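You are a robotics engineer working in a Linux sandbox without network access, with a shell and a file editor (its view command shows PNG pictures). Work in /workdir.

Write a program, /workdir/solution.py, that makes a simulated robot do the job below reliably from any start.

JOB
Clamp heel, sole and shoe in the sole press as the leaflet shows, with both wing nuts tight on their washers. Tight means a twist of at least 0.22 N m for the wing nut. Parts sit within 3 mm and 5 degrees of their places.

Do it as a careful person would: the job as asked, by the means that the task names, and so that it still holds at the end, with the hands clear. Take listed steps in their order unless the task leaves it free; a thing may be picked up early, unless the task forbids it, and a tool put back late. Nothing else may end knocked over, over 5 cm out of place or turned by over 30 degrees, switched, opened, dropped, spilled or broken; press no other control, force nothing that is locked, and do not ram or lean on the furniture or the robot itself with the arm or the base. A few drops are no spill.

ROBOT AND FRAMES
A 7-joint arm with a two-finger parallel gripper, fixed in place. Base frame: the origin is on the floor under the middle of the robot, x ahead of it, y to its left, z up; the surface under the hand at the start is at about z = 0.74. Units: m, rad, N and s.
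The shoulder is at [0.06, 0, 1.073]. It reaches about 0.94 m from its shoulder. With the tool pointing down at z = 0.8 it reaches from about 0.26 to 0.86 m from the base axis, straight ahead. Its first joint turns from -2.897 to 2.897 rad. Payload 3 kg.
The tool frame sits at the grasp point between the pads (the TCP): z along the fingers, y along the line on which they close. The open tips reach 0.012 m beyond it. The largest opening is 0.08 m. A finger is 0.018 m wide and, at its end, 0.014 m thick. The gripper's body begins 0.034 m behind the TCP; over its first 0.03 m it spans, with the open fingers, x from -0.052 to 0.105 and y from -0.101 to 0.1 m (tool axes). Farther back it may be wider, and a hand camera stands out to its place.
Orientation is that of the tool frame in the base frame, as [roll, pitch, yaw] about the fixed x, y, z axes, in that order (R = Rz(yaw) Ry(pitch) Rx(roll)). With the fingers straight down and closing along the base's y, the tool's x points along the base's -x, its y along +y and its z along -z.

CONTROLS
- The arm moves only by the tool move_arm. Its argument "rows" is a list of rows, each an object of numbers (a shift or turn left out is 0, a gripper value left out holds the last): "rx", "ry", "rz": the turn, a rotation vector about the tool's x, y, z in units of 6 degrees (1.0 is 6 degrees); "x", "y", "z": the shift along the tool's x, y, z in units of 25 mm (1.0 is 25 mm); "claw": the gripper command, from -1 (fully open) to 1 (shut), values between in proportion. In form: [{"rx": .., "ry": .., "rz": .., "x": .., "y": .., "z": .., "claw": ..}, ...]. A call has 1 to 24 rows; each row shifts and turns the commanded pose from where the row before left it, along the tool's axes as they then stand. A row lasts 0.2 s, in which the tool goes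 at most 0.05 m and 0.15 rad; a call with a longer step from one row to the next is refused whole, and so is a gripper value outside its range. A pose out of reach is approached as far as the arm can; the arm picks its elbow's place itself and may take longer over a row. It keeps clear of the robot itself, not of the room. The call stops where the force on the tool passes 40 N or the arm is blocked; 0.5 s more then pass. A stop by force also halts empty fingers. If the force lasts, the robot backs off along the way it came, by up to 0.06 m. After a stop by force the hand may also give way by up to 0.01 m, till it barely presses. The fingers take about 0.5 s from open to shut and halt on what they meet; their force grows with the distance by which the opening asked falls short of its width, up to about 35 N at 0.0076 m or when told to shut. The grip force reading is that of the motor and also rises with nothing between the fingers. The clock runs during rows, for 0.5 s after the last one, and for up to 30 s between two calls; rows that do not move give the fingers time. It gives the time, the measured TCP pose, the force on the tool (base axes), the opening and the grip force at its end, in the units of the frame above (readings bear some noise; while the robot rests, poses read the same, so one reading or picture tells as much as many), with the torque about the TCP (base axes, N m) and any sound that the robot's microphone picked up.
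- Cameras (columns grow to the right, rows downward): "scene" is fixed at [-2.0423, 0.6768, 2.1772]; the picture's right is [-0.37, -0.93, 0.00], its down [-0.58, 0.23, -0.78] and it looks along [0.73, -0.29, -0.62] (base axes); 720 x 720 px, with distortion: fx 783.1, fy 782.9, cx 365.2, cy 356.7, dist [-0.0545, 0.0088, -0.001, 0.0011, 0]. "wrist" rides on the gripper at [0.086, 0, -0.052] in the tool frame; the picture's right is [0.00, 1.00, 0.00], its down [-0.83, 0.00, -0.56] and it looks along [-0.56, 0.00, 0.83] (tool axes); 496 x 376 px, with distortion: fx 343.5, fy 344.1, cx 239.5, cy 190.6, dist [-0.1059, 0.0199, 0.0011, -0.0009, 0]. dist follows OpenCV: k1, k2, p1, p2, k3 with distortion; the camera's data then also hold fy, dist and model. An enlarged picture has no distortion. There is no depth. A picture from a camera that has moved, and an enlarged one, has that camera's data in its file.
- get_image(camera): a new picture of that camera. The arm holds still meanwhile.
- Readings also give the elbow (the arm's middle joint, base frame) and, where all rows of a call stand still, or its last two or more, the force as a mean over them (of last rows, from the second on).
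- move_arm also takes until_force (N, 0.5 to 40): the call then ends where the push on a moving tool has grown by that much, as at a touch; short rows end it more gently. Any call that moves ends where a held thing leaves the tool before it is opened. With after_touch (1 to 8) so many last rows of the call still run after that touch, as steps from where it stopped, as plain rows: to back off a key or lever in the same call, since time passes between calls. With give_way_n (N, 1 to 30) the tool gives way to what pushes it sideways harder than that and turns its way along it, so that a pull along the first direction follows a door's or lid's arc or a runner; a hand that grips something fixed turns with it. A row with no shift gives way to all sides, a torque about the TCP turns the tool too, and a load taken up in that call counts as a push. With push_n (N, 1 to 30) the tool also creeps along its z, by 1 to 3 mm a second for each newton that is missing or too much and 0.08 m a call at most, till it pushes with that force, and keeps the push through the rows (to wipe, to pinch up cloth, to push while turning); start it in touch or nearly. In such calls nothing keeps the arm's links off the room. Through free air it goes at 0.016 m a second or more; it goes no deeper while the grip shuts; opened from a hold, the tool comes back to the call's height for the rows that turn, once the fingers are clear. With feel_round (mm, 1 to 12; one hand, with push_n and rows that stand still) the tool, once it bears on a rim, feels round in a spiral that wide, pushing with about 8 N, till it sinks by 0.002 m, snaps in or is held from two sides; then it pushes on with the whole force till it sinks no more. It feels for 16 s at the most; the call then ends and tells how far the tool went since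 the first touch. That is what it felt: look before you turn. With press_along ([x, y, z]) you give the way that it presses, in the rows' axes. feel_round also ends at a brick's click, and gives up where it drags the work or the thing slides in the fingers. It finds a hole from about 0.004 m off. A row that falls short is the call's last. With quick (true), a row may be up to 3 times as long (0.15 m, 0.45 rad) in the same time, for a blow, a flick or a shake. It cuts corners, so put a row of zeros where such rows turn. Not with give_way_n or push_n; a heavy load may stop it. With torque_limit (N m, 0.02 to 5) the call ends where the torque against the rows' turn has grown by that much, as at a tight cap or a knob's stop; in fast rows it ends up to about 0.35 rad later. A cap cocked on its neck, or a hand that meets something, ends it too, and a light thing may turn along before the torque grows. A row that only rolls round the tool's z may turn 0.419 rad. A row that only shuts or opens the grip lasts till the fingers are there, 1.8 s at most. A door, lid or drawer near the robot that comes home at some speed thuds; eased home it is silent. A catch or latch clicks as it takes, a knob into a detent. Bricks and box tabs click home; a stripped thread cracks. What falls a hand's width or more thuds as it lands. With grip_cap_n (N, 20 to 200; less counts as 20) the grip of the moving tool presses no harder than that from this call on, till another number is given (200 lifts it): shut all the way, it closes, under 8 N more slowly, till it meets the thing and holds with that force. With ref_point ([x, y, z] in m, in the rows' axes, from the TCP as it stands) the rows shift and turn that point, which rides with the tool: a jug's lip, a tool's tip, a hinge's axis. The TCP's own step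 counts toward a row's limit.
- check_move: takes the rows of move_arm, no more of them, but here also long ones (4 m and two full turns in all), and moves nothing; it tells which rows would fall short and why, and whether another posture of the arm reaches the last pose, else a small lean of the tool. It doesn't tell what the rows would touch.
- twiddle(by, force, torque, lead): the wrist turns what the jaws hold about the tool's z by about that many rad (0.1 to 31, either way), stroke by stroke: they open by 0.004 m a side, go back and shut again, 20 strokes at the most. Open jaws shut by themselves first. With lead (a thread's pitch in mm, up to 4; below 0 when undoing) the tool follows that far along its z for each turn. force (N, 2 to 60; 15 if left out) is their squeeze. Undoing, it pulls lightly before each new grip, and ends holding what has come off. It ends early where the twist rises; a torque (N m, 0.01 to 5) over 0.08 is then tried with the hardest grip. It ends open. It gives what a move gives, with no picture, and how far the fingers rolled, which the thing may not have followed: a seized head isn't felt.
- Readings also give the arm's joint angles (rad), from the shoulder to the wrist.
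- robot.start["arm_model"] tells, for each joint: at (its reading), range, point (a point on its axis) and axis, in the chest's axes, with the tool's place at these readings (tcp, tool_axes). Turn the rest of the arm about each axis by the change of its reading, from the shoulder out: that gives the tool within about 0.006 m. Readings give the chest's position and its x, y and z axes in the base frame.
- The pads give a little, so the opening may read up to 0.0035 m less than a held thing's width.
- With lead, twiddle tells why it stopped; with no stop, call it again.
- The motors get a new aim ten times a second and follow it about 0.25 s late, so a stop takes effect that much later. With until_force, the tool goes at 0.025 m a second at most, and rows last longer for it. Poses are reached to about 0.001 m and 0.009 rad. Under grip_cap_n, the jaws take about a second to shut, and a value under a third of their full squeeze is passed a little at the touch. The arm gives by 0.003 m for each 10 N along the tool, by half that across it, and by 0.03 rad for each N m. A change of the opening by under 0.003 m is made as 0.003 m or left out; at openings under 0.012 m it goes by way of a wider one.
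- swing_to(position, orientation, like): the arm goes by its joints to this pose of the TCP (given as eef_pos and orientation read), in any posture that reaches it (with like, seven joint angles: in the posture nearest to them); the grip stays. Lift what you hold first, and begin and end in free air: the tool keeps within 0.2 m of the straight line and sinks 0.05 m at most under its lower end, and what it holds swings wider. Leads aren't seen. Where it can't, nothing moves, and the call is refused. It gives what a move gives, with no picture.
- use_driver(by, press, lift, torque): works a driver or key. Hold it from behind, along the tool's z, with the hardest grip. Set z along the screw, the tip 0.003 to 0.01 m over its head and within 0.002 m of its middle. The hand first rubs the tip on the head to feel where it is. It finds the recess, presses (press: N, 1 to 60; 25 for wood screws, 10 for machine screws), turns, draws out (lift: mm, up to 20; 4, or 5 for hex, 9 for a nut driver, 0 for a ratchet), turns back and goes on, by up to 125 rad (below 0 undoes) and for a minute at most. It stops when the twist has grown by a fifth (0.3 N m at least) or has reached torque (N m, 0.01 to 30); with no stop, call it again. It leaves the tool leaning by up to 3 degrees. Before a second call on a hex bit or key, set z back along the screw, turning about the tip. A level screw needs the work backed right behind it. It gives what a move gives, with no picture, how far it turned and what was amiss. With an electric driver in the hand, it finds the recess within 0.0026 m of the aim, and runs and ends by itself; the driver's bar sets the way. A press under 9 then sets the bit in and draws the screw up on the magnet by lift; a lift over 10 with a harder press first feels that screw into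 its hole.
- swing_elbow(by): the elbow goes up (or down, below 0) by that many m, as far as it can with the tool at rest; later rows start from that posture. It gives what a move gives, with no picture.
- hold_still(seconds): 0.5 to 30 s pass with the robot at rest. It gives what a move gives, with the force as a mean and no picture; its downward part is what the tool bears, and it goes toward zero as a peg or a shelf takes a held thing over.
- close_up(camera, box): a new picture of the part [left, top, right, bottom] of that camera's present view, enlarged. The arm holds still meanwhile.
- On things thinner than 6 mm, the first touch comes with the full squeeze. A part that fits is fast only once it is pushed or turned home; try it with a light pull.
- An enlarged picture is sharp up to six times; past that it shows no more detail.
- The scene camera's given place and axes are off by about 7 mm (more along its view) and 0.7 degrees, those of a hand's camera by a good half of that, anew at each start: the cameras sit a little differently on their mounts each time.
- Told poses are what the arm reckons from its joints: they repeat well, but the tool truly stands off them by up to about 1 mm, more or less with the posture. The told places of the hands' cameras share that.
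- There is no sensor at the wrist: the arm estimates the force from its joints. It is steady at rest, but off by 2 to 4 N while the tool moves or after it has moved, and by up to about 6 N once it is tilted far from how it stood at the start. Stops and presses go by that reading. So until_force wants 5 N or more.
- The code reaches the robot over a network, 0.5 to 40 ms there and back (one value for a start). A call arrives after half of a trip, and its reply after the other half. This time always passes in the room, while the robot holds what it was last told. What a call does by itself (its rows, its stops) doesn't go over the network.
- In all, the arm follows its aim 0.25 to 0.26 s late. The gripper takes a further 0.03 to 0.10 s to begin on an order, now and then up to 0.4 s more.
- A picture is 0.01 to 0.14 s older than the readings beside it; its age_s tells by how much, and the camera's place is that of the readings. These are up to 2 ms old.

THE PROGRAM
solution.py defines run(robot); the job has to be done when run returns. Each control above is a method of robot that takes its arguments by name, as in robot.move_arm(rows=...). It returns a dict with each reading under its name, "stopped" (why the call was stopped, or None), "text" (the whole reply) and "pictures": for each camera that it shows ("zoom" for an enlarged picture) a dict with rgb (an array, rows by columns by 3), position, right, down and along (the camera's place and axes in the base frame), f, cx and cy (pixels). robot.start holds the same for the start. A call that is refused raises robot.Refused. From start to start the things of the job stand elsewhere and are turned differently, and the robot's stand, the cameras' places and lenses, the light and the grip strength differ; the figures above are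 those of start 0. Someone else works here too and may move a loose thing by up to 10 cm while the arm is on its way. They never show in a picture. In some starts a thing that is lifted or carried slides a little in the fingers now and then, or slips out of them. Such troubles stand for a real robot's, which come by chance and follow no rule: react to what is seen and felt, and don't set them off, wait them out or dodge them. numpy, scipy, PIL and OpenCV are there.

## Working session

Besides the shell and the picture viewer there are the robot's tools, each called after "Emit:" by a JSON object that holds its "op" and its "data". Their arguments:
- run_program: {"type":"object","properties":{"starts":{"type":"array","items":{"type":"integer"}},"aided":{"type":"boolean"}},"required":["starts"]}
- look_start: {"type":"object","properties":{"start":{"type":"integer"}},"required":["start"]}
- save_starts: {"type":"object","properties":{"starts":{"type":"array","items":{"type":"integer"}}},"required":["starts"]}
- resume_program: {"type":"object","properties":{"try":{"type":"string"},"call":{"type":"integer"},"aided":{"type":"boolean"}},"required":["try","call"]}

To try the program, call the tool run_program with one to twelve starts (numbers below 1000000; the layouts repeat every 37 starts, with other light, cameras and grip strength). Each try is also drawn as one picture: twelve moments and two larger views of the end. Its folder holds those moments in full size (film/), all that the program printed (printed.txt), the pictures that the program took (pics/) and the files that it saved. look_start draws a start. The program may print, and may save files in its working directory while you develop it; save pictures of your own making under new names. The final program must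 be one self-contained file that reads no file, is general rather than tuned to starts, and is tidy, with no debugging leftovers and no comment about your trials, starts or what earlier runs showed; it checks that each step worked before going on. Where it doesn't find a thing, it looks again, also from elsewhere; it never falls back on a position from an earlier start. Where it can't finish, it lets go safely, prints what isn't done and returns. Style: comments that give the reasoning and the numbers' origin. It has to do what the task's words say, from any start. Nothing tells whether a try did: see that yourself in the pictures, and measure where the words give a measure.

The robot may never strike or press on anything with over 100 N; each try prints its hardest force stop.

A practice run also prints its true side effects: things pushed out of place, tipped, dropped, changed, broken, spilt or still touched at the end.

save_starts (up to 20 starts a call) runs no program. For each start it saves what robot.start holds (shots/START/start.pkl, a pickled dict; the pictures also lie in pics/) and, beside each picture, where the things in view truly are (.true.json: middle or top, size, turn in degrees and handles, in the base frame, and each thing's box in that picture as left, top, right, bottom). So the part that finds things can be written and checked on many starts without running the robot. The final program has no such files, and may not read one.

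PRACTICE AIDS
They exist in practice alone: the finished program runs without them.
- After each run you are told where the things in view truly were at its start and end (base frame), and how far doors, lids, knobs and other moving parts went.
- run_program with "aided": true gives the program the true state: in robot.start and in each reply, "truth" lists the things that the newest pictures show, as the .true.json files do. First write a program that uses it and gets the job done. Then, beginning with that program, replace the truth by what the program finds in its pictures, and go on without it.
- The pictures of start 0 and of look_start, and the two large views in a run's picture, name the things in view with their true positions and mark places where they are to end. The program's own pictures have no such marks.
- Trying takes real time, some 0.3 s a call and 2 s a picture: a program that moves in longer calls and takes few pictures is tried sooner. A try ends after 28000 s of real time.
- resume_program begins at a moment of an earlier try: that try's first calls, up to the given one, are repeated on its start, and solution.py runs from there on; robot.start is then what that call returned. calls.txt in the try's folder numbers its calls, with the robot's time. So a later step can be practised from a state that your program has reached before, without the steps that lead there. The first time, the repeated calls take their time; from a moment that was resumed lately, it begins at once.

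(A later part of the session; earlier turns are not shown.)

```bash
cd /workdir; sleep 3; for k in washer "wing nut" "sole press"; do grep "$k" tab.txt | sed 's/\[0.026, 0.026, 0.002\]//; s/\[0.042, 0.017, 0.023\]//; s/\[0.757, 0.759\]//; s/\[0.749, 0.772\]//; s/  */ /g; s/press washer//; s/wing nut//' | paste - - ; done; cut -c1-26 tab.txt | grep -v board | sed 's/[0-9]//g; s/\[.*//; s/ *$//' | sort | uniq -c
```

```text
 0  [0.345 0.069] 0.758 0.0 0 	 0  [0.345 0.01 ] 0.758 0.0 0 
 2  [0.345 0.069] 0.758 0.0 0 	 2  [0.345 0.01 ] 0.758 0.0 0 
 3  [0.345 0.071] 0.758 0.0 0 	 3  [0.344 0.011] 0.758 0.0 0 
4 no board [{'name': 'heel block', 'centre': [0.722, 0.206, 0.761], 'size': [0.064, 0.058, 0.016], 'yaw': -58.0, 'tilt': 8, 'foot_top_z': [0.748, 0.773], 'box': [157, 306, 173, 317]}, {'name': 'leather sole', 'centre': [0.195, 0.557, 0.76], 'size': [0.238, 0.081, 0.006], 'yaw': 45.0, 'tilt': 0, 'foot_top_z': [0.757, 0.763], 'box': [112, 393, 180, 410]}, {'name': 'small patent shoe', 'centre': [0.277, 0.476, 0.784], 'size': [0.228, 0.072, 0.07], 'yaw': 45.0, 'tilt': 0, 'foot_top_z': [0.749, 0.819], 'box': [126, 368, 187, 390]}, {'name': 'press bar', 'centre': [0.376, 0.19, 0.765], 'size': [0.336, 0.032, 0.067], 'yaw': 10.0, 'tilt': 90, 'foot_top_z': [0.749, 0.781], 'box': [183, 321, 242, 353]}, {'name': '', 'centre': [0.747, 0.104, 0.758], 'size': , 'yaw': -45.0, 'tilt': 0, 'foot_top_z': }, {'name': 'press washer', 'centre': [0.705, 0.062, 0.758], 'size': [0.026, 0.026, 0.002], 'yaw': -45.0, 'tilt': 0, 'foot_top_z': [0.757, 0.759]}, {'name': '', 'centre': [0.802, 0.036, 0.753], 'size': , 'yaw': 84.0, 'tilt': 9, 'foot_top_z': [0.738, 0.767], 'box': [184, 292, 192, 296]}, {'name': 'wing nut', 'centre': [0.586, -0.043, 0.76], 'size': [0.042, 0.017, 0.023], 'yaw': 59.0, 'tilt':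 0, 'foot_top_z': , 'box': [222, 300, 231, 305]}]	 5  [0.344 0.07 ] 0.758 0.0 0 
 5  [0.345 0.01 ] 0.758 0.0 0 	 7  [0.345 0.071] 0.758 0.0 0 
 7  [0.344 0.011] 0.758 0.0 0 	 8  [0.344 0.07 ] 0.758 0.0 0 
 8  [0.344 0.011] 0.758 0.0 0 	9 no board [{'name': 'heel block', 'centre': [0.73, 0.23, 0.757], 'size': [0.064, 0.058, 0.016], 'yaw': 173.0, 'tilt': 0, 'foot_top_z': [0.749, 0.765], 'box': [168, 287, 184, 301]}, {'name': 'leather sole', 'centre': [0.196, 0.557, 0.76], 'size': [0.238, 0.081, 0.006], 'yaw': 45.0, 'tilt': 0, 'foot_top_z': [0.757, 0.763], 'box': [150, 392, 215, 411]}, {'name': 'small patent shoe', 'centre': [0.277, 0.475, 0.784], 'size': [0.228, 0.072, 0.07], 'yaw': 45.0, 'tilt': 0, 'foot_top_z': [0.749, 0.819], 'box': [158, 365, 218, 386]}, {'name': 'press bar', 'centre': [0.376, 0.221, 0.789], 'size': [0.336, 0.032, 0.067], 'yaw': -45.0, 'tilt': 0, 'foot_top_z': [0.756, 0.823], 'box': [211, 291, 231, 352]}, {'name': '', 'centre': [0.747, 0.104, 0.758], 'size': , 'yaw': -45.0, 'tilt': 0, 'foot_top_z': }, {'name': 'press washer', 'centre': [0.705, 0.062, 0.758], 'size': [0.026, 0.026, 0.002], 'yaw': -45.0, 'tilt': 0, 'foot_top_z': [0.757, 0.759]}, {'name': '', 'centre': [0.538, -0.03, 0.754], 'size': , 'yaw': 35.0, 'tilt': 38, 'foot_top_z': [0.731, 0.777], 'box': [243, 279, 252, 286]}, {'name': 'wing nut', 'centre': [0.611, -0.035, 0.76], 'size': [0.042, 0.017, 0.023], 'yaw': 153.0, 'tilt': 0, 'foot_top_z': }]
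10 no board [{'name': 'heel block', 'centre': [0.673, -0.237, 0.763], 'size': [0.064, 0.058, 0.016], 'yaw': -94.0, 'tilt': 11, 'foot_top_z': [0.749, 0.777], 'box': [578, 383, 601, 399]}, {'name': 'leather sole', 'centre': [0.582, 0.355, 0.76], 'size': [0.238, 0.081, 0.006], 'yaw': 0.0, 'tilt': 0, 'foot_top_z': [0.757, 0.763], 'box': [452, 286, 500, 310]}, {'name': 'small patent shoe', 'centre': [0.582, 0.24, 0.784], 'size': [0.228, 0.072, 0.07], 'yaw': 0.0, 'tilt': 0, 'foot_top_z': [0.749, 0.819], 'box': [468, 303, 515, 329]}, {'name': 'press bar', 'centre': [0.463, 0.016, 0.765], 'size': [0.336, 0.032, 0.067], 'yaw': 62.0, 'tilt': 90, 'foot_top_z': [0.749, 0.781], 'box': [490, 327, 519, 401]}, {'name': '', 'centre': [0.652, -0.355, 0.758], 'size': , 'yaw': -90.0, 'tilt': 0, 'foot_top_z': , 'box': [603, 414, 610, 421]}, {'name': 'press washer', 'centre': [0.592, -0.355, 0.758], 'size': [0.026, 0.026, 0.002], 'yaw': -90.0, 'tilt': 0, 'foot_top_z': [0.757, 0.759], 'box': [590, 421, 598, 428]}, {'name': '', 'centre': [0.409, -0.237, 0.753], 'size': , 'yaw': -37.0, 'tilt': 11, 'foot_top_z': [0.737, 0.768], 'box': [526, 418, 539, 424]}, {'name': 'wing nut', 'centre': [0.551, -0.422, 0.76], 'size': [0.042, 0.017, 0.023], 'yaw': 120.0, 'tilt': 0, 'foot_top_z': , 'box': [594, 440, 607, 447]}]	 11  [0.344 0.07 ] 0.758 0.0 0 
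 11  [0.345 0.01 ] 0.758 0.0 0 	 12  [0.345 0.071] 0.758 0.0 0 
 12  [0.345 0.01 ] 0.758 0.0 0 	 13  [0.345 0.071] 0.758 0.0 0 
 13  [0.345 0.011] 0.758 0.0 0 	 14  [0.345 0.069] 0.758 0.0 0 
 14  [0.345 0.01 ] 0.758 0.0 0 	 15  [0.346 0.07 ] 0.758 0.0 0 
 15  [0.346 0.011] 0.758 0.0 0 	 16  [0.345 0.07 ] 0.758 0.0 0 
 16  [0.345 0.01 ] 0.758 0.0 0 	17 no board [{'name': 'heel block', 'centre': [0.679, 0.268, 0.764], 'size': [0.064, 0.058, 0.016], 'yaw': 103.0, 'tilt': 10, 'foot_top_z': [0.749, 0.779], 'box': [574, 378, 594, 396]}, {'name': 'leather sole', 'centre': [0.196, 0.628, 0.76], 'size': [0.238, 0.081, 0.006], 'yaw': 45.0, 'tilt': 0, 'foot_top_z': [0.757, 0.763], 'box': [456, 273, 508, 294]}, {'name': 'small patent shoe', 'centre': [0.248, 0.489, 0.784], 'size': [0.228, 0.072, 0.07], 'yaw': -131.0, 'tilt': 0, 'foot_top_z': [0.749, 0.819], 'box': [459, 291, 511, 322]}, {'name': 'press bar', 'centre': [0.376, 0.291, 0.789], 'size': [0.336, 0.032, 0.067], 'yaw': -45.0, 'tilt': 0, 'foot_top_z': [0.756, 0.823], 'box': [481, 312, 537, 385]}, {'name': '', 'centre': [0.747, 0.175, 0.758], 'size': , 'yaw': -45.0, 'tilt': 0, 'foot_top_z': , 'box': [595, 413, 603, 420]}, {'name': 'press washer', 'centre': [0.705, 0.132, 0.758], 'size': [0.026, 0.026, 0.002], 'yaw': -45.0, 'tilt': 0, 'foot_top_z': [0.757, 0.759], 'box': [581, 418, 589, 425]}, {'name': '', 'centre': [0.598, 0.184, 0.76], 'size': , 'yaw': -133.0, 'tilt': 0, 'foot_top_z': , 'box': [553, 395, 563, 402]}, {'name': 'wing nut', 'centre': [0.65, -0.018, 0.76], 'size': [0.042, 0.017, 0.023], 'yaw': -85.0, 'tilt': 0, 'foot_top_z': [0.749, 0.772], 'box': [557, 445, 564, 457]}]
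 18  [0.345 0.069] 0.758 0.0 0 	 18  [0.345 0.01 ] 0.758 0.0 0 
19 no board [{'name': 'heel block', 'centre': [0.639, -0.343, 0.762], 'size': [0.064, 0.058, 0.016], 'yaw': 13.0, 'tilt': 10, 'foot_top_z': [0.749, 0.776], 'box': [168, 265, 184, 279]}, {'name': 'leather sole', 'centre': [0.532, 0.255, 0.76], 'size': [0.238, 0.081, 0.006], 'yaw': 0.0, 'tilt': 0, 'foot_top_z': [0.757, 0.763], 'box': [120, 367, 186, 386]}, {'name': 'small patent shoe', 'centre': [0.532, 0.14, 0.784], 'size': [0.228, 0.072, 0.07], 'yaw': 0.0, 'tilt': 0, 'foot_top_z': [0.749, 0.819], 'box': [134, 343, 195, 363]}, {'name': 'press bar', 'centre': [0.422, -0.11, 0.789], 'size': [0.336, 0.032, 0.067], 'yaw': -90.0, 'tilt': 0, 'foot_top_z': [0.756, 0.823], 'box': [191, 272, 223, 332]}, {'name': '', 'centre': [0.602, -0.455, 0.758], 'size': , 'yaw': -90.0, 'tilt': 0, 'foot_top_z': }, {'name': 'press washer', 'centre': [0.542, -0.455, 0.758], 'size': [0.026, 0.026, 0.002], 'yaw': -90.0, 'tilt': 0, 'foot_top_z': [0.757, 0.759]}, {'name': '', 'centre': [0.532, -0.345, 0.76], 'size': , 'yaw': -154.0, 'tilt': 0, 'foot_top_z': , 'box': [196, 269, 205, 276]}, {'name': 'wing nut', 'centre': [0.432, -0.395, 0.76], 'size': [0.042, 0.017, 0.023], 'yaw': 91.0, 'tilt': 0, 'foot_top_z': [0.749, 0.772]}]	20 no board [{'name': 'heel block', 'centre': [0.785, 0.199, 0.762], 'size': [0.064, 0.058, 0.016], 'yaw': 11.0, 'tilt': 7, 'foot_top_z': [0.749, 0.776], 'box': [144, 309, 161, 319]}, {'name': 'leather sole', 'centre': [0.266, 0.557, 0.76], 'size': [0.238, 0.081, 0.006], 'yaw': 45.0, 'tilt': 0, 'foot_top_z': [0.757, 0.763], 'box': [102, 399, 172, 418]}, {'name': 'small patent shoe', 'centre': [0.348, 0.475, 0.784], 'size': [0.228, 0.072, 0.07], 'yaw': 45.0, 'tilt': 0, 'foot_top_z': [0.749, 0.819], 'box': [116, 371,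 178, 396]}, {'name': 'press bar', 'centre': [0.456, 0.217, 0.765], 'size': [0.336, 0.032, 0.067], 'yaw': -10.0, 'tilt': 90, 'foot_top_z': [0.749, 0.781], 'box': [174, 320, 215, 362]}, {'name': '', 'centre': [0.776, 0.062, 0.758], 'size': , 'yaw': -45.0, 'tilt': 0, 'foot_top_z': }, {'name': '', 'centre': [0.826, -0.01, 0.753], 'size': , 'yaw': -82.0, 'tilt': 17, 'foot_top_z': [0.736, 0.771]}]
 21  [0.344 0.07 ] 0.758 0.0 0 	 21  [0.344 0.011] 0.758 0.0 0 
22 no board [{'name': 'heel block', 'centre': [0.733, 0.3, 0.757], 'size': [0.064, 0.058, 0.016], 'yaw': 130.0, 'tilt': 0, 'foot_top_z': [0.749, 0.765], 'box': [218, 181, 240, 195]}, {'name': 'leather sole', 'centre': [0.195, 0.628, 0.76], 'size': [0.238, 0.081, 0.006], 'yaw': 45.0, 'tilt': 0, 'foot_top_z': [0.757, 0.763], 'box': [104, 266, 171, 297]}, {'name': 'small patent shoe', 'centre': [0.277, 0.546, 0.784], 'size': [0.228, 0.072, 0.07], 'yaw': 45.0, 'tilt': 0, 'foot_top_z': [0.749, 0.819], 'box': [133, 248, 196, 280]}, {'name': 'press bar', 'centre': [0.426, 0.298, 0.77], 'size': [0.336, 0.032, 0.067], 'yaw': -50.0, 'tilt': 12, 'foot_top_z': [0.701, 0.839], 'box': [199, 187, 278, 256]}, {'name': '', 'centre': [0.747, 0.175, 0.758], 'size': , 'yaw': -45.0, 'tilt': 0, 'foot_top_z': , 'box': [263, 179, 271, 183]}, {'name': 'press washer', 'centre': [0.705, 0.133, 0.758], 'size': [0.026, 0.026, 0.002], 'yaw': -45.0, 'tilt': 0, 'foot_top_z': [0.757, 0.759], 'box': [278, 183, 285, 187]}, {'name': '', 'centre': [0.782, 0.084, 0.751], 'size': , 'yaw': 26.0, 'tilt': 0, 'foot_top_z': [0.74, 0.763], 'box': [288, 171, 296, 180]}, {'name': 'wing nut', 'centre': [0.627, 0.151, 0.76], 'size': [0.042, 0.017, 0.023], 'yaw': -169.0, 'tilt': 0, 'foot_top_z': , 'box': [277, 190, 282, 200]}]	23 no board [{'name': 'heel block', 'centre':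 [0.76, 0.325, 0.757], 'size': [0.064, 0.058, 0.016], 'yaw': 99.0, 'tilt': 0, 'foot_top_z': [0.749, 0.765], 'box': [137, 315, 154, 328]}, {'name': 'leather sole', 'centre': [0.231, 0.663, 0.76], 'size': [0.238, 0.081, 0.006], 'yaw': 45.0, 'tilt': 0, 'foot_top_z': [0.757, 0.763], 'box': [112, 411, 183, 433]}, {'name': 'small patent shoe', 'centre': [0.358, 0.609, 0.784], 'size': [0.228, 0.072, 0.07], 'yaw': 45.0, 'tilt': 0, 'foot_top_z': [0.749, 0.819], 'box': [110, 381, 173, 407]}, {'name': 'press bar', 'centre': [0.412, 0.327, 0.789], 'size': [0.336, 0.032, 0.067], 'yaw': -45.0, 'tilt': 0, 'foot_top_z': [0.756, 0.823], 'box': [179, 314, 200, 371]}, {'name': '', 'centre': [0.783, 0.21, 0.758], 'size': , 'yaw': -45.0, 'tilt': 0, 'foot_top_z': }, {'name': 'press washer', 'centre': [0.74, 0.168, 0.758], 'size': [0.026, 0.026, 0.002], 'yaw': -45.0, 'tilt': 0, 'foot_top_z': [0.757, 0.759]}, {'name': '', 'centre': [0.554, 0.125, 0.76], 'size': , 'yaw': 62.0, 'tilt': 0, 'foot_top_z': , 'box': [205, 312, 215, 318]}, {'name': 'wing nut', 'centre': [0.742, 0.1, 0.76], 'size': [0.042, 0.017, 0.023], 'yaw': 78.0, 'tilt': 0, 'foot_top_z': [0.749, 0.772], 'box': [185, 295, 194, 302]}]
 24  [0.346 0.07 ] 0.758 0.0 0 	 24  [0.345 0.01 ] 0.758 0.0 0 
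 25  [0.345 0.071] 0.758 0.0 0 	 25  [0.345 0.01 ] 0.758 0.0 0 
 26  [0.345 0.01 ] 0.758 0.0 0 	 27  [0.345 0.069] 0.758 0.0 0 
 27  [0.345 0.01 ] 0.758 0.0 0 	 28  [0.344 0.07 ] 0.758 0.0 0 
 28  [0.345 0.01 ] 0.758 0.0 0 	29 no board [{'name': 'heel block', 'centre': [0.722, 0.271, 0.765], 'size': [0.064, 0.058, 0.016], 'yaw': 45.0, 'tilt': 0, 'foot_top_z': [0.757, 0.773], 'box': [549, 456, 575, 477]}, {'name': 'leather sole', 'centre': [0.231, 0.663, 0.76], 'size': [0.238, 0.081, 0.006], 'yaw': 45.0, 'tilt': 0, 'foot_top_z': [0.757, 0.763], 'box': [463, 292, 529, 311]}, {'name': 'small patent shoe', 'centre': [0.305, 0.597, 0.784], 'size': [0.228, 0.072, 0.07], 'yaw': -131.0, 'tilt': 0, 'foot_top_z': [0.749, 0.819], 'box': [470, 310, 538, 335]}, {'name': 'press bar', 'centre': [0.397, 0.336, 0.765], 'size': [0.336, 0.032, 0.067], 'yaw': -19.0, 'tilt': 90, 'foot_top_z': [0.749, 0.781], 'box': [443, 349, 513, 436]}, {'name': '', 'centre': [0.783, 0.21, 0.758], 'size': , 'yaw': -45.0, 'tilt': 0, 'foot_top_z': , 'box': [563, 491, 573, 501]}, {'name': 'press washer', 'centre': [0.74, 0.168, 0.758], 'size': [0.026, 0.026, 0.002], 'yaw': -45.0, 'tilt': 0, 'foot_top_z': [0.757, 0.759], 'box': [543, 493, 552, 502]}, {'name': '', 'centre': [0.645, 0.186, 0.76], 'size': , 'yaw': -15.0, 'tilt': 0, 'foot_top_z': , 'box': [517, 465, 529, 477]}, {'name': 'wing nut', 'centre': [0.851, 0.261, 0.76], 'size': [0.042, 0.017, 0.023], 'yaw': 27.0, 'tilt': 0, 'foot_top_z': [0.749, 0.772], 'box': [592, 494, 607, 502]}]
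30 no board [{'name': 'heel block', 'centre': [0.632, 0.265, 0.763], 'size': [0.064, 0.058, 0.016], 'yaw': -70.0, 'tilt': 12, 'foot_top_z': [0.747, 0.779], 'box': [182, 238, 198, 249]}, {'name': 'leather sole', 'centre': [0.125, 0.628, 0.76], 'size': [0.238, 0.081, 0.006], 'yaw': 45.0, 'tilt': 0, 'foot_top_z': [0.757, 0.763], 'box': [98, 313, 159, 332]}, {'name': 'small patent shoe', 'centre': [0.206, 0.546, 0.784], 'size': [0.228, 0.072, 0.07], 'yaw': 45.0, 'tilt': 0, 'foot_top_z': [0.749, 0.819], 'box': [120, 292, 176, 315]}, {'name': 'press bar', 'centre': [0.402, 0.227, 0.765], 'size': [0.336, 0.032, 0.067], 'yaw': 124.0, 'tilt': 90, 'foot_top_z': [0.749, 0.781], 'box': [179, 241, 233, 281]}, {'name': '', 'centre': [0.677, 0.175, 0.758], 'size': , 'yaw': -45.0, 'tilt': 0, 'foot_top_z': }, {'name': 'press washer', 'centre': [0.634, 0.132, 0.758], 'size': [0.026, 0.026, 0.002], 'yaw': -45.0, 'tilt': 0, 'foot_top_z': [0.757, 0.759]}, {'name': '', 'centre': [0.625, -0.028, 0.747], 'size': , 'yaw': 41.0, 'tilt': 118, 'foot_top_z': [0.734, 0.76]}, {'name': 'wing nut', 'centre': [0.712, 0.198, 0.76], 'size': [0.042, 0.017, 0.023], 'yaw': 151.0, 'tilt': 0, 'foot_top_z': }]	 31  [0.345 0.071] 0.758 0.0 0 
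 31  [0.345 0.01 ] 0.758 0.0 0 	 32  [0.345 0.069] 0.758 0.0 0 
 32  [0.345 0.01 ] 0.758 0.0 0 	 33  [0.345 0.071] 0.758 0.0 0 
 34  [0.345 0.071] 0.758 0.0 0 	 34  [0.344 0.011] 0.758 0.0 0 
 35  [0.345 0.071] 0.758 0.0 0 	 35  [0.344 0.011] 0.758 0.0 0 
 36  [0.345 0.071] 0.758 0.0 0 	 36  [0.345 0.01 ] 0.758 0.0 0 
 37  [0.345 0.069] 0.758 0.0 0 	 37  [0.345 0.01 ] 0.758 0.0 0 
 38  [0.345 0.07 ] 0.758 0.0 0 	 38  [0.345 0.01 ] 0.758 0.0 0 
39 no board [{'name': 'heel block', 'centre': [0.651, 0.2, 0.765], 'size': [0.064, 0.058, 0.016], 'yaw': 45.0, 'tilt': 0, 'foot_top_z': [0.757, 0.773], 'box': [171, 313, 186, 326]}, {'name': 'leather sole', 'centre': [0.16, 0.592, 0.76], 'size': [0.238, 0.081, 0.006], 'yaw': 45.0, 'tilt': 0, 'foot_top_z': [0.757, 0.763], 'box': [157, 428, 225, 455]}, {'name': 'small patent shoe', 'centre': [0.242, 0.511, 0.784], 'size': [0.228, 0.072, 0.07], 'yaw': 45.0, 'tilt': 0, 'foot_top_z': [0.749, 0.819], 'box': [161, 399, 223, 427]}, {'name': 'press bar', 'centre': [0.341, 0.256, 0.789], 'size': [0.336, 0.032, 0.067], 'yaw': -45.0, 'tilt': 0, 'foot_top_z': [0.756, 0.823], 'box': [211, 317, 223, 385]}, {'name': '', 'centre': [0.712, 0.139, 0.758], 'size': , 'yaw': -45.0, 'tilt': 0, 'foot_top_z': }, {'name': 'press washer', 'centre': [0.67, 0.097, 0.758], 'size': [0.026, 0.026, 0.002], 'yaw': -45.0, 'tilt': 0, 'foot_top_z': [0.757, 0.759]}, {'name': '', 'centre': [0.573, 0.132, 0.76], 'size': , 'yaw': 138.0, 'tilt': 0, 'foot_top_z': }, {'name': 'wing nut', 'centre': [0.721, 0.233, 0.76], 'size': [0.042, 0.017, 0.023], 'yaw': 1.0, 'tilt': 0, 'foot_top_z': [0.749, 0.772]}]	
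< truncated lines 33-42 >
...'box': [578, 383, 601, 399]}, {'name': 'leather sole', 'centre': [0.582, 0.355, 0.76], 'size': [0.238, 0.081, 0.006], 'yaw': 0.0, 'tilt': 0, 'foot_top_z': [0.757, 0.763], 'box': [452, 286, 500, 310]}, {'name': 'small patent shoe', 'centre': [0.582, 0.24, 0.784], 'size': [0.228, 0.072, 0.07], 'yaw': 0.0, 'tilt': 0, 'foot_top_z': [0.749, 0.819], 'box': [468, 303, 515, 329]}, {'name': 'press bar', 'centre': [0.463, 0.016, 0.765], 'size': [0.336, 0.032, 0.067], 'yaw': 62.0, 'tilt': 90, 'foot_top_z': [0.749, 0.781], 'box': [490, 327, 519, 401]}, {'name': '', 'centre': [0.652, -0.355, 0.758], 'size': , 'yaw': -90.0, 'tilt': 0, 'foot_top_z': , 'box': [603, 414, 610, 421]}, {'name': 'press washer', 'centre': [0.592, -0.355, 0.758], 'size': [0.026, 0.026, 0.002], 'yaw': -90.0, 'tilt': 0, 'foot_top_z': [0.757, 0.759], 'box': [590, 421, 598, 428]}, {'name': '', 'centre': [0.409, -0.237, 0.753], 'size': , 'yaw': -37.0, 'tilt': 11, 'foot_top_z': [0.737, 0.768], 'box': [526, 418, 539, 424]}, {'name': 'wing nut', 'centre': [0.551, -0.422, 0.76], 'size': [0.042, 0.017, 0.023], 'yaw': 120.0, 'tilt': 0, 'foot_top_z': , 'box': [594, 440, 607, 447]}]	 11  [ 0.436 -0.071] 0.753 -14.0 9 [0.738, 0.767] 
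 11  [0.295 0.025] 0.76 -10.0 0 	 12  [ 0.249 -0.158] 0.76 -112.0 0 
 12  [0.302 0.187] 0.747 176.0 118 [0.734, 0.76] 	 13  [ 0.223 -0.093] 0.76 118.0 0 
 13  [0.377 0.189] 0.747 -1.0 118 [0.734, 0.76] 	 14  [ 0.227 -0.128] 0.76 135.0 0 
 14  [0.276 0.13 ] 0.76 -156.0 0 	 15  [ 0.095 -0.171] 0.751 168.0 0 [0.74, 0.763] 
 15  [ 0.39 -0.105] 0.76 85.0 0 	 16  [ 0.378 -0.171] 0.751 31.0 0 [0.74, 0.763] 
 16  [ 0.384 -0.061] 0.76 -6.0 0 	17 no board [{'name': 'heel block', 'centre': [0.679, 0.268, 0.764], 'size': [0.064, 0.058, 0.016], 'yaw': 103.0, 'tilt': 10, 'foot_top_z': [0.749, 0.779], 'box': [574, 378, 594, 396]}, {'name': 'leather sole', 'centre': [0.196, 0.628, 0.76], 'size': [0.238, 0.081, 0.006], 'yaw': 45.0, 'tilt': 0, 'foot_top_z': [0.757, 0.763], 'box': [456, 273, 508, 294]}, {'name': 'small patent shoe', 'centre': [0.248, 0.489, 0.784], 'size': [0.228, 0.072, 0.07], 'yaw': -131.0, 'tilt': 0, 'foot_top_z': [0.749, 0.819], 'box': [459, 291, 511, 322]}, {'name': 'press bar', 'centre': [0.376, 0.291, 0.789], 'size': [0.336, 0.032, 0.067], 'yaw': -45.0, 'tilt': 0, 'foot_top_z': [0.756, 0.823], 'box': [481, 312, 537, 385]}, {'name': '', 'centre': [0.747, 0.175, 0.758], 'size': , 'yaw': -45.0, 'tilt': 0, 'foot_top_z': , 'box': [595, 413, 603, 420]}, {'name': 'press washer', 'centre': [0.705, 0.132, 0.758], 'size': [0.026, 0.026, 0.002], 'yaw': -45.0, 'tilt': 0, 'foot_top_z': [0.757, 0.759], 'box': [581, 418, 589, 425]}, {'name': '', 'centre': [0.598, 0.184, 0.76], 'size': , 'yaw': -133.0, 'tilt': 0, 'foot_top_z': , 'box': [553, 395, 563, 402]}, {'name': 'wing nut', 'centre': [0.65, -0.018, 0.76], 'size': [0.042, 0.017, 0.023], 'yaw': -85.0, 'tilt': 0, 'foot_top_z': [0.749, 0.772], 'box': [557, 445, 564, 457]}]
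 18  [ 0.151 -0.173] 0.751 -144.0 0 [0.74, 0.763] 	 18  [ 0.411 -0.104] 0.76 48.0 0 
19 no board [{'name': 'heel block', 'centre': [0.639, -0.343, 0.762], 'size': [0.064, 0.058, 0.016], 'yaw': 13.0, 'tilt': 10, 'foot_top_z': [0.749, 0.776], 'box': [168, 265, 184, 279]}, {'name': 'leather sole', 'centre': [0.532, 0.255, 0.76], 'size': [0.238, 0.081, 0.006], 'yaw': 0.0, 'tilt': 0, 'foot_top_z': [0.757, 0.763], 'box': [120, 367, 186, 386]}, {'name': 'small patent shoe', 'centre': [0.532, 0.14, 0.784], 'size': [0.228, 0.072, 0.07], 'yaw': 0.0, 'tilt': 0, 'foot_top_z': [0.749, 0.819], 'box': [134, 343, 195, 363]}, {'name': 'press bar', 'centre': [0.422, -0.11, 0.789], 'size': [0.336, 0.032, 0.067], 'yaw': -90.0, 'tilt': 0, 'foot_top_z': [0.756, 0.823], 'box': [191, 272, 223, 332]}, {'name': '', 'centre': [0.602, -0.455, 0.758], 'size': , 'yaw': -90.0, 'tilt': 0, 'foot_top_z': }, {'name': 'press washer', 'centre': [0.542, -0.455, 0.758], 'size': [0.026, 0.026, 0.002], 'yaw': -90.0, 'tilt': 0, 'foot_top_z': [0.757, 0.759]}, {'name': '', 'centre': [0.532, -0.345, 0.76], 'size': , 'yaw': -154.0, 'tilt': 0, 'foot_top_z': , 'box': [196, 269, 205, 276]}, {'name': 'wing nut', 'centre': [0.432, -0.395, 0.76], 'size': [0.042, 0.017, 0.023], 'yaw': 91.0, 'tilt': 0, 'foot_top_z': [0.749, 0.772]}]	20 no board [{'name': 'heel block', 'centre': [0.785, 0.199, 0.762], 'size': [0.064, 0.058, 0.016], 'yaw': 11.0, 'tilt': 7, 'foot_top_z': [0.749, 0.776], 'box': [144, 309, 161, 319]}, {'name': 'leather sole', 'centre': [0.266, 0.557, 0.76], 'size': [0.238, 0.081, 0.006], 'yaw': 45.0, 'tilt': 0, 'foot_top_z': [0.757, 0.763], 'box': [102, 399, 172, 418]}, {'name': 'small patent shoe', 'centre': [0.348, 0.475, 0.784], 'size': [0.228, 0.072, 0.07], 'yaw': 45.0, 'tilt': 0, 'foot_top_z': [0.749, 0.819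], 'box': [116, 371, 178, 396]}, {'name': 'press bar', 'centre': [0.456, 0.217, 0.765], 'size': [0.336, 0.032, 0.067], 'yaw': -10.0, 'tilt': 90, 'foot_top_z': [0.749, 0.781], 'box': [174, 320, 215, 362]}, {'name': '', 'centre': [0.776, 0.062, 0.758], 'size': , 'yaw': -45.0, 'tilt': 0, 'foot_top_z': }, {'name': '', 'centre': [0.826, -0.01, 0.753], 'size': , 'yaw': -82.0, 'tilt': 17, 'foot_top_z': [0.736, 0.771]}]
 21  [ 0.328 -0.173] 0.751 176.0 0 [0.74, 0.763] 	 21  [ 0.334 -0.124] 0.76 -156.0 0 
22 no board [{'name': 'heel block', 'centre': [0.733, 0.3, 0.757], 'size': [0.064, 0.058, 0.016], 'yaw': 130.0, 'tilt': 0, 'foot_top_z': [0.749, 0.765], 'box': [218, 181, 240, 195]}, {'name': 'leather sole', 'centre': [0.195, 0.628, 0.76], 'size': [0.238, 0.081, 0.006], 'yaw': 45.0, 'tilt': 0, 'foot_top_z': [0.757, 0.763], 'box': [104, 266, 171, 297]}, {'name': 'small patent shoe', 'centre': [0.277, 0.546, 0.784], 'size': [0.228, 0.072, 0.07], 'yaw': 45.0, 'tilt': 0, 'foot_top_z': [0.749, 0.819], 'box': [133, 248, 196, 280]}, {'name': 'press bar', 'centre': [0.426, 0.298, 0.77], 'size': [0.336, 0.032, 0.067], 'yaw': -50.0, 'tilt': 12, 'foot_top_z': [0.701, 0.839], 'box': [199, 187, 278, 256]}, {'name': '', 'centre': [0.747, 0.175, 0.758], 'size': , 'yaw': -45.0, 'tilt': 0, 'foot_top_z': , 'box': [263, 179, 271, 183]}, {'name': 'press washer', 'centre': [0.705, 0.133, 0.758], 'size': [0.026, 0.026, 0.002], 'yaw': -45.0, 'tilt': 0, 'foot_top_z': [0.757, 0.759], 'box': [278, 183, 285, 187]}, {'name': '', 'centre': [0.782, 0.084, 0.751], 'size': , 'yaw': 26.0, 'tilt': 0, 'foot_top_z': [0.74, 0.763], 'box': [288, 171, 296, 180]}, {'name': 'wing nut', 'centre': [0.627, 0.151, 0.76], 'size': [0.042, 0.017, 0.023], 'yaw': -169.0, 'tilt': 0, 'foot_top_z': , 'box': [277, 190, 282, 200]}]	23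 no board [{'name': 'heel block', 'centre': [0.76, 0.325, 0.757], 'size': [0.064, 0.058, 0.016], 'yaw': 99.0, 'tilt': 0, 'foot_top_z': [0.749, 0.765], 'box': [137, 315, 154, 328]}, {'name': 'leather sole', 'centre': [0.231, 0.663, 0.76], 'size': [0.238, 0.081, 0.006], 'yaw': 45.0, 'tilt': 0, 'foot_top_z': [0.757, 0.763], 'box': [112, 411, 183, 433]}, {'name': 'small patent shoe', 'centre': [0.358, 0.609, 0.784], 'size': [0.228, 0.072, 0.07], 'yaw': 45.0, 'tilt': 0, 'foot_top_z': [0.749, 0.819], 'box': [110, 381, 173, 407]}, {'name': 'press bar', 'centre': [0.412, 0.327, 0.789], 'size': [0.336, 0.032, 0.067], 'yaw': -45.0, 'tilt': 0, 'foot_top_z': [0.756, 0.823], 'box': [179, 314, 200, 371]}, {'name': '', 'centre': [0.783, 0.21, 0.758], 'size': , 'yaw': -45.0, 'tilt': 0, 'foot_top_z': }, {'name': 'press washer', 'centre': [0.74, 0.168, 0.758], 'size': [0.026, 0.026, 0.002], 'yaw': -45.0, 'tilt': 0, 'foot_top_z': [0.757, 0.759]}, {'name': '', 'centre': [0.554, 0.125, 0.76], 'size': , 'yaw': 62.0, 'tilt': 0, 'foot_top_z': , 'box': [205, 312, 215, 318]}, {'name': 'wing nut', 'centre': [0.742, 0.1, 0.76], 'size': [0.042, 0.017, 0.023], 'yaw': 78.0, 'tilt': 0, 'foot_top_z': [0.749, 0.772], 'box': [185, 295, 194, 302]}]
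 24  [ 0.238 -0.095] 0.76 -162.0 0 	 24  [ 0.38 -0.081] 0.76 -30.0 0 
 25  [ 0.262 -0.023] 0.76 12.0 0 	 25  [ 0.324 -0.049] 0.76 113.0 0 
 26  [0.262 0.003] 0.76 8.0 0 	 26  [ 0.398 -0.074] 0.76 47.0 0 
 27  [ 0.246 -0.136] 0.76 -133.0 0 	 27  [0.325 0.133] 0.76 127.0 0 
 28  [ 0.252 -0.054] 0.76 -59.0 0 	 28  [ 0.378 -0.091] 0.76 -118.0 0 
29 no board [{'name': 'heel block', 'centre': [0.722, 0.271, 0.765], 'size': [0.064, 0.058, 0.016], 'yaw': 45.0, 'tilt': 0, 'foot_top_z': [0.757, 0.773], 'box': [549, 456, 575, 477]}, {'name': 'leather sole', 'centre': [0.231, 0.663, 0.76], 'size': [0.238, 0.081, 0.006], 'yaw': 45.0, 'tilt': 0, 'foot_top_z': [0.757, 0.763], 'box': [463, 292, 529, 311]}, {'name': 'small patent shoe', 'centre': [0.305, 0.597, 0.784], 'size': [0.228, 0.072, 0.07], 'yaw': -131.0, 'tilt': 0, 'foot_top_z': [0.749, 0.819], 'box': [470, 310, 538, 335]}, {'name': 'press bar', 'centre': [0.397, 0.336, 0.765], 'size': [0.336, 0.032, 0.067], 'yaw': -19.0, 'tilt': 90, 'foot_top_z': [0.749, 0.781], 'box': [443, 349, 513, 436]}, {'name': '', 'centre': [0.783, 0.21, 0.758], 'size': , 'yaw': -45.0, 'tilt': 0, 'foot_top_z': , 'box': [563, 491, 573, 501]}, {'name': 'press washer', 'centre': [0.74, 0.168, 0.758], 'size': [0.026, 0.026, 0.002], 'yaw': -45.0, 'tilt': 0, 'foot_top_z': [0.757, 0.759], 'box': [543, 493, 552, 502]}, {'name': '', 'centre': [0.645, 0.186, 0.76], 'size': , 'yaw': -15.0, 'tilt': 0, 'foot_top_z': , 'box': [517, 465, 529, 477]}, {'name': 'wing nut', 'centre': [0.851, 0.261, 0.76], 'size': [0.042, 0.017, 0.023], 'yaw': 27.0, 'tilt': 0, 'foot_top_z': [0.749, 0.772], 'box': [592, 494, 607, 502]}]	30 no board [{'name': 'heel block', 'centre': [0.632, 0.265, 0.763], 'size': [0.064, 0.058, 0.016], 'yaw': -70.0, 'tilt': 12, 'foot_top_z': [0.747, 0.779], 'box':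 [182, 238, 198, 249]}, {'name': 'leather sole', 'centre': [0.125, 0.628, 0.76], 'size': [0.238, 0.081, 0.006], 'yaw': 45.0, 'tilt': 0, 'foot_top_z': [0.757, 0.763], 'box': [98, 313, 159, 332]}, {'name': 'small patent shoe', 'centre': [0.206, 0.546, 0.784], 'size': [0.228, 0.072, 0.07], 'yaw': 45.0, 'tilt': 0, 'foot_top_z': [0.749, 0.819], 'box': [120, 292, 176, 315]}, {'name': 'press bar', 'centre': [0.402, 0.227, 0.765], 'size': [0.336, 0.032, 0.067], 'yaw': 124.0, 'tilt': 90, 'foot_top_z': [0.749, 0.781], 'box': [179, 241, 233, 281]}, {'name': '', 'centre': [0.677, 0.175, 0.758], 'size': , 'yaw': -45.0, 'tilt': 0, 'foot_top_z': }, {'name': 'press washer', 'centre': [0.634, 0.132, 0.758], 'size': [0.026, 0.026, 0.002], 'yaw': -45.0, 'tilt': 0, 'foot_top_z': [0.757, 0.759]}, {'name': '', 'centre': [0.625, -0.028, 0.747], 'size': , 'yaw': 41.0, 'tilt': 118, 'foot_top_z': [0.734, 0.76]}, {'name': 'wing nut', 'centre': [0.712, 0.198, 0.76], 'size': [0.042, 0.017, 0.023], 'yaw': 151.0, 'tilt': 0, 'foot_top_z': }]
 31  [ 0.431 -0.025] 0.753 -139.0 16 [0.736, 0.771] 	 31  [ 0.317 -0.095] 0.76 14.0 0 
 32  [ 0.243 -0.045] 0.76 95.0 0 	 32  [ 0.401 -0.059] 0.76 115.0 0 
 33  [ 0.224 -0.047] 0.76 145.0 0 	 33  [ 0.392 -0.019] 0.76 -96.0 0 
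 34  [ 0.239 -0.158] 0.76 90.0 0 	 34  [0.275 0.036] 0.76 11.0 0 
 35  [ 0.229 -0.147] 0.76 -91.0 0 	 35  [ 0.371 -0.066] 0.76 102.0 0 
 36  [ 0.245 -0.151] 0.76 -172.0 0 	 36  [ 0.269 -0.092] 0.76 73.0 0 
 37  [ 0.24 -0.026] 0.76 -6.0 0 	 37  [0.389 0.058] 0.76 118.0 0 
 38  [ 0.185 -0.171] 0.755 94.0 42 [0.732, 0.778] 	 38  [ 0.333 -0.048] 0.76 -15.0 0 
39 no board [{'name': 'heel block', 'centre': [0.651, 0.2, 0.765], 'size': [0.064, 0.058, 0.016], 'yaw': 45.0, 'tilt': 0, 'foot_top_z': [0.757, 0.773], 'box': [171, 313, 186, 326]}, {'name': 'leather sole', 'centre': [0.16, 0.592, 0.76], 'size': [0.238, 0.081, 0.006], 'yaw': 45.0, 'tilt': 0, 'foot_top_z': [0.757, 0.763], 'box': [157, 428, 225, 455]}, {'name': 'small patent shoe', 'centre': [0.242, 0.511, 0.784], 'size': [0.228, 0.072, 0.07], 'yaw': 45.0, 'tilt': 0, 'foot_top_z': [0.749, 0.819], 'box': [161, 399, 223, 427]}, {'name': 'press bar', 'centre': [0.341, 0.256, 0.789], 'size': [0.336, 0.032, 0.067], 'yaw': -45.0, 'tilt': 0, 'foot_top_z': [0.756, 0.823], 'box': [211, 317, 223, 385]}, {'name': '', 'centre': [0.712, 0.139, 0.758], 'size': , 'yaw': -45.0, 'tilt': 0, 'foot_top_z': }, {'name': 'press washer', 'centre': [0.67, 0.097, 0.758], 'size': [0.026, 0.026, 0.002], 'yaw': -45.0, 'tilt': 0, 'foot_top_z': [0.757, 0.759]}, {'name': '', 'centre': [0.573, 0.132, 0.76], 'size': , 'yaw': 138.0, 'tilt': 0, 'foot_top_z': }, {'name': 'wing nut', 'centre': [0.721, 0.233, 0.76], 'size': [0.042, 0.017, 0.023], 'yaw': 1.0, 'tilt': 0, 'foot_top_z': [0.749, 0.772]}]	
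 0 sole press [0. 0.059] 0.821 0.0 0 [0.34, 0.12, 0.145] [0.749, 0.893] 	 1 sole press [0. 0.06] 0.821 0.0 0 [0.34, 0.12, 0.145] [0.749, 0.893] 
 2 sole press [0. 0.059] 0.821 0.0 0 [0.34, 0.12, 0.145] [0.749, 0.893] 	 5 sole press [0. 0.059] 0.821 0.0 0 [0.34, 0.12, 0.145] [0.749, 0.893] 
 6 sole press [-0.001 0.06 ] 0.821 0.0 0 [0.34, 0.12, 0.145] [0.749, 0.893] 	 8 sole press [-0.001 0.06 ] 0.821 0.0 0 [0.34, 0.12, 0.145] [0.749, 0.893] 
 11 sole press [-0.001 0.06 ] 0.821 0.0 0 [0.34, 0.12, 0.145] [0.749, 0.893] 	 12 sole press [0. 0.061] 0.821 0.0 0 [0.34, 0.12, 0.145] [0.749, 0.893] 
 13 sole press [0. 0.061] 0.821 0.0 0 [0.34, 0.12, 0.145] [0.749, 0.893] 	 14 sole press [-0. 0.059] 0.821 0.0 0 [0.34, 0.12, 0.145] [0.749, 0.893] 
 15 sole press [0.001 0.06 ] 0.821 0.0 0 [0.34, 0.12, 0.145] [0.749, 0.893] 	 16 sole press [0. 0.06] 0.821 0.0 0 [0.34, 0.12, 0.145] [0.749, 0.893] 
 18 sole press [-0. 0.059] 0.821 0.0 0 [0.34, 0.12, 0.145] [0.749, 0.893] 	 21 sole press [-0.001 0.06 ] 0.821 0.0 0 [0.34, 0.12, 0.145] [0.749, 0.893] 
 21 sole press leaflet [0.016 0.322] 0.873 1.0 0 [0.42, 0.193, 0.265] [0.74, 1.005] 	 24 sole press [0.001 0.06 ] 0.821 0.0 0 [0.34, 0.12, 0.145] [0.749, 0.893] 
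 25 sole press [0. 0.059] 0.821 0.0 0 [0.34, 0.12, 0.145] [0.749, 0.893] 	 26 sole press [0. 0.059] 0.821 0.0 0 [0.34, 0.12, 0.145] [0.749, 0.893] 
 27 sole press [0. 0.059] 0.821 0.0 0 [0.34, 0.12, 0.145] [0.749, 0.893] 	 27 sole press leaflet [-0.021 0.321] 0.873 -6.0 0 [0.42, 0.193, 0.265] [0.74, 1.005] 
 28 sole press [-0.001 0.06 ] 0.821 0.0 0 [0.34, 0.12, 0.145] [0.749, 0.893] 	 31 sole press [0. 0.059] 0.821 0.0 0 [0.34, 0.12, 0.145] [0.749, 0.893] 
 32 sole press [-0. 0.059] 0.821 0.0 0 [0.34, 0.12, 0.145] [0.749, 0.893] 	 33 sole press [0.001 0.06 ] 0.821 0.0 0 [0.34, 0.12, 0.145] [0.749, 0.893] 
 34 sole press [0. 0.061] 0.821 0.0 0 [0.34, 0.12, 0.145] [0.749, 0.893] 	 35 sole press [0. 0.061] 0.821 0.0 0 [0.34, 0.12, 0.145] [0.749, 0.893] 
 36 sole press [0. 0.061] 0.821 0.0 0 [0.34, 0.12, 0.145] [0.749, 0.893] 	 36 sole press leaflet [-0.035 0.308] 0.873 3.0 0 [0.42, 0.193, 0.265] [0.74, 1.005] 
 37 sole press [0. 0.059] 0.821 0.0 0 [0.34, 0.12, 0.145] [0.749, 0.893] 	 37 sole press leaflet [-0.057 0.309] 0.873 -8.0 0 [0.42, 0.193, 0.265] [0.74, 1.005] 
 38 sole press [0. 0.06] 0.821 0.0 0 [0.34, 0.12, 0.145] [0.749, 0.893] 	
     29      heel block
     29      leather sole
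     29      press bar
     52      press washer
     29      small patent shoe
     27      sole press
      4      sole press leaflet
     58      wing nut
```

```bash
cd /workdir; cat > tab.py <<'E'
import json,pickle,numpy as np
def load(s):
    t=json.load(open(f'shots/{s}/pics/000_scene.true.json'))['things']
    t2=json.load(open(f'shots/{s}/pics/000_wrist.true.json'))['things']
    for x in t2:
        if not any(y['centre']==x['centre'] for y in t): t.append(x)
    so=[x for x in t if x['name']=='leather sole'][0]
    yaw=so['yaw']-90
    a=np.radians(yaw);R=np.array([[np.cos(a),np.sin(a)],[-np.sin(a),np.cos(a)]])
    c=np.array(so['centre'][:2])+R.T@[0.3655,0]
    return t,c,yaw,R
if __name__=='__main__':
  for s in range(37):
    t,c,yaw,R=load(s)
    r=R@-c
    o=f'{s:2d} y{yaw:.0f} R({r[0]*1000:.0f},{r[1]*1000:.0f})'
    for nm,sh in (('heel block','H'),('small patent shoe','S'),('press bar','B'),('wing nut','N')):
      for x in t:
        if x['name']!=nm: continue
        p=R@(np.array(x['centre'][:2])-c)*1000
        y=(x['yaw']-yaw+180)%360-180
        if sh=='S' and abs(p[0]+250)<2 and abs(p[1])<2: continue
        if sh=='B' and abs(p[0])<2.5 and abs(p[1]+110)<2.5: o+=' B:home';continue
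        if sh=='H' and abs(p[0]-260)<2.5 and abs(p[1]-70)<2.5: o+=' H:home';continue
        o+=f" {sh}({p[0]:.0f},{p[1]:.0f},z{x['centre'][2]*1000-700:.0f},y{y:.0f}"+(f",t{x['tilt']}" if x['tilt'] else '')+')'
    print(o)
E
python3 tab.py
```

```text
 0 y-45 R(-10,-482) H(250,122,z61,y-93,t8) B(14,-100,z65,y0,t90) N(240,-25,z60,y-6) N(389,59,z60,y118)
 1 y-90 R(-11,-482) H:home B(-25,-140,z85,y-170,t2) N(184,-171,z55,y94,t42) N(332,-48,z60,y-15)
 2 y-45 R(-60,-532) H:home B:home N(252,-33,z60,y-177) N(285,143,z60,y46)
 3 y-45 R(141,-682) H:home B:home N(261,-174,z51,y6) N(437,46,z48,y103,t90)
 4 y-45 R(-110,-532) H(255,124,z61,y-13,t8) B(22,-132,z65,y55,t90) N(432,61,z53,y129,t9) N(335,-148,z60,y104)
 5 y-45 R(-10,-631) H(251,143,z57,y38) B(-19,-130,z65,y-5,t90) N(260,-18,z60,y179) N(329,-153,z60,y-160)
 6 y-45 R(-10,-582) H(224,127,z61,y-109,t7) B:home N(113,-159,z60,y30) N(361,135,z60,y90)
 7 y-45 R(-10,-682) H(247,72,z65,y157) B(149,-93,z88,y2,t4) N(-12,-181,z48,y11,t90) N(344,153,z60,y171)
 8 y-45 R(-10,-582) H(262,133,z57,y125) B(28,-93,z69,y-159,t12) N(251,-156,z60,y-126) N(417,-101,z60,y164)
 9 y-45 R(-110,-532) H(243,146,z57,y-142) B:home N(291,-173,z54,y80,t38) N(347,-125,z60,y-162)
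10 y-90 R(-11,-582) H(226,91,z63,y-4,t11) B(-27,-119,z65,y152,t90) N(226,-173,z53,y53,t11) N(412,-31,z60,y-150)
11 y-45 R(40,-482) H(261,106,z63,y-63,t10) B(15,-88,z65,y-176,t90) N(436,-71,z53,y-14,t9) N(296,25,z60,y-10)
12 y-45 R(-10,-532) H:home B(6,-69,z69,y0,t12) N(249,-159,z60,y-112) N(302,187,z47,y176,t118)
13 y-45 R(40,-632) H(248,136,z57,y-114) B(-31,-76,z65,y-17,t90) N(223,-93,z60,y118) N(377,188,z47,y-1,t118)
14 y-45 R(-160,-632) H:home B(-23,-98,z65,y-38,t90) N(226,-128,z60,y135) N(275,130,z60,y-156)
15 y-45 R(-10,-582) H(256,139,z57,y91) B:home N(94,-171,z51,y168) N(389,-105,z60,y85)
16 y-90 R(39,-632) H(245,68,z65,y-9) B:home N(378,-171,z51,y31) N(384,-61,z60,y-6)
17 y-45 R(-60,-583) H(231,87,z64,y148,t10) S(-230,-62,z84,y-86) B:home N(233,-30,z60,y-88) N(412,-136,z60,y-40)
18 y-45 R(-160,-582) H(257,120,z61,y92,t8) S(-264,23,z84,y92) B:home N(151,-172,z51,y-144) N(411,-103,z60,y48)
19 y-90 R(-111,-532) H(233,107,z62,y103,t10) B:home N(234,-0,z60,y-64) N(285,-100,z60,y-179)
20 y-45 R(-160,-582) H(255,114,z62,y56,t7) B(9,-106,z65,y35,t90) N(431,-5,z53,y-37,t17)
21 y-45 R(-110,-532) H(259,110,z62,y-162,t10) B:home N(328,-173,z51,y176) N(335,-124,z60,y-156)
22 y-45 R(-59,-582) H(247,148,z57,y175) B(31,-70,z70,y-5,t12) N(434,30,z51,y71) N(277,-32,z60,y-124)
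23 y-45 R(-60,-632) H(248,135,z57,y144) S(-238,52,z84,y90) B:home N(243,-152,z60,y107) N(394,-37,z60,y123)
24 y-45 R(-60,-632) H(228,81,z64,y-151,t10) B(7,-64,z65,y-173,t90) N(237,-95,z60,y-162) N(379,-81,z60,y-30)
25 y-45 R(40,-582) H(252,100,z64,y30,t10) S(-238,1,z84,y-85) B:home N(261,-23,z60,y12) N(323,-49,z60,y113)
26 y-45 R(-10,-482) H(244,130,z57,y86) B(135,-122,z65,y-179,t90) N(262,4,z60,y8) N(398,-74,z60,y47)
27 y-45 R(-10,-482) H:home B(18,-83,z65,y174,t90) N(246,-135,z60,y-133) N(325,134,z60,y127)
28 y-45 R(-110,-632) H:home B:home N(253,-54,z60,y-59) N(379,-91,z60,y-118)
29 y-45 R(-60,-632) H:home S(-267,6,z84,y-86) B(-17,-114,z65,y26,t90) N(265,-45,z60,y30) N(357,154,z60,y72)
30 y-45 R(-10,-532) H(250,102,z63,y-25,t12) B(114,-88,z65,y169,t90) N(452,-110,z47,y86,t118) N(354,111,z60,y-164)
31 y-45 R(40,-582) H:home B:home N(431,-25,z53,y-139,t16) N(316,-95,z60,y14)
32 y-45 R(-60,-682) H:home B(-32,-56,z69,y0,t12) N(243,-45,z60,y95) N(401,-58,z60,y115)
33 y-45 R(-60,-532) H(267,146,z57,y163) B(-3,-99,z65,y0,t90) N(224,-47,z60,y145) N(392,-19,z60,y-96)
34 y-45 R(-60,-632) H(232,139,z57,y-136) B:home N(239,-159,z60,y90) N(275,35,z60,y11)
35 y-45 R(-60,-632) H(228,76,z63,y-53,t12) S(-241,-66,z84,y-84) B:home N(229,-148,z60,y-91) N(371,-67,z60,y102)
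36 y-45 R(-10,-532) H(245,148,z57,y-74) B:home N(245,-151,z60,y-172) N(269,-93,z60,y73)
```

```bash
cd /workdir; cat > lib0.py <<'E'
import numpy as np, cv2, pickle
from scipy.spatial.transform import Rotation as Rot
def Rz(a): return Rot.from_euler('z',a).as_matrix()
def Rx(a): return Rot.from_euler('x',a).as_matrix()
def Ry(a): return Rot.from_euler('y',a).as_matrix()
DOWN=np.diag([-1.,1,-1])
CAMP=np.array([0.086,0,-0.052]); CAMR=np.array([[0,1,0],[-0.827,0,-0.562],[-0.562,0,0.827]]).T
class Arm:
    def __init__(s,robot):
        s.r=robot; s.upd(robot.start); s.n=0
    def upd(s,d):
        s.d=d; s.p=np.array(d['eef_pos']); s.R=Rot.from_euler('xyz',d['orientation']).as_matrix(); return d
    def rows(s,p,R,v=0.045,w=0.14,claw=None):
        rv=Rot.from_matrix(s.R.T@R).as_rotvec()
        n=int(max(1,np.ceil(np.linalg.norm(p-s.p)/v),np.ceil(np.linalg.norm(rv)/w)))
        rows=[];Rc=s.R
        for i in range(n):
            t=Rc.T@(p-s.p)/n/0.025; r=rv/n/np.radians(6)
            row=dict(x=t[0],y=t[1],z=t[2],rx=r[0],ry=r[1],rz=r[2])
            if claw is not None: row['claw']=claw
            rows.append({k:float(v) for k,v in row.items()})
            Rc=Rc@Rot.from_rotvec(rv/n).as_matrix()
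        return rows
    def go(s,p,R=None,v=0.045,w=0.14,claw=None,**kw):
        p=np.array(p,float); R=s.R if R is None else R
        rows=s.rows(p,R,v,w,claw)
        for i in range(0,len(rows),24):
            d=s.upd(s.r.move_arm(rows=rows[i:i+24],**kw))
            if d['stopped']: print('STOP',d['stopped']);break
        print('go err',((s.p-p)*1000).round(1),np.degrees(Rot.from_matrix(s.R@R.T).as_rotvec()).round(2),'t',d['time'],'F',d['contact_force'],list(d.get('pictures',{})))
        return d
    def look(s,eye,target,yaw):
        z=np.array(target,float)-eye; z/=np.linalg.norm(z)
        x=Rz(yaw)@[0,1,0]; x=x-z*(x@z); x/=np.linalg.norm(x)
        C=np.array([x,np.cross(z,x),z]).T
        R=Rot.from_matrix(C@CAMR.T).as_matrix()
        return s.go(eye-R@CAMP,R)
def board(robot):
    so=[x for x in robot.start['truth'] if x['name']=='leather sole'][0]
    a=np.radians(so['yaw']-90)
    c=np.r_[so['centre'][:2],0]+Rz(a)@[0.3655,0,0]
    return c,a
E
cat > solution.py <<'E'
from lib0 import *
def run(robot):
    print(robot.start['truth'] if isinstance(robot.start['truth'],dict) else len(robot.start['truth']))
    c,a=board(robot); B=lambda *p: c+Rz(a)@np.array(p,float)
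    A=Arm(robot); yaw=a+np.pi/2
    A.look(B(0,0.0,1.15),B(0,0.32,0.87),yaw)
    d=robot.get_image(camera='wrist'); print(d['text'], d.keys())
    for box in ([100,60,400,320],[100,60,260,200],[240,60,400,200],[100,180,260,320],[240,180,400,320]):
        d=robot.close_up(camera='wrist',box=box)
    print(d['text'],{k:(v if k!='rgb' else v.shape) for k,v in d['pictures']['zoom'].items()})
    A.look(B(0,-0.05,1.3),B(0,0,0.75),yaw)
    d=robot.get_image(camera='wrist')
    d=robot.close_up(camera='wrist',box=[0,0,496,376])
    print(d['text'],{k:(v if k!='rgb' else v.shape) for k,v in d['pictures']['zoom'].items()})
    for x in (-0.28,0,0.28):
        A.look(B(x,-0.15,1.1),B(x,0.03,0.75),yaw)
        d=robot.close_up(camera='wrist',box=[60,20,420,320])
E
```

```text
(no output)
```

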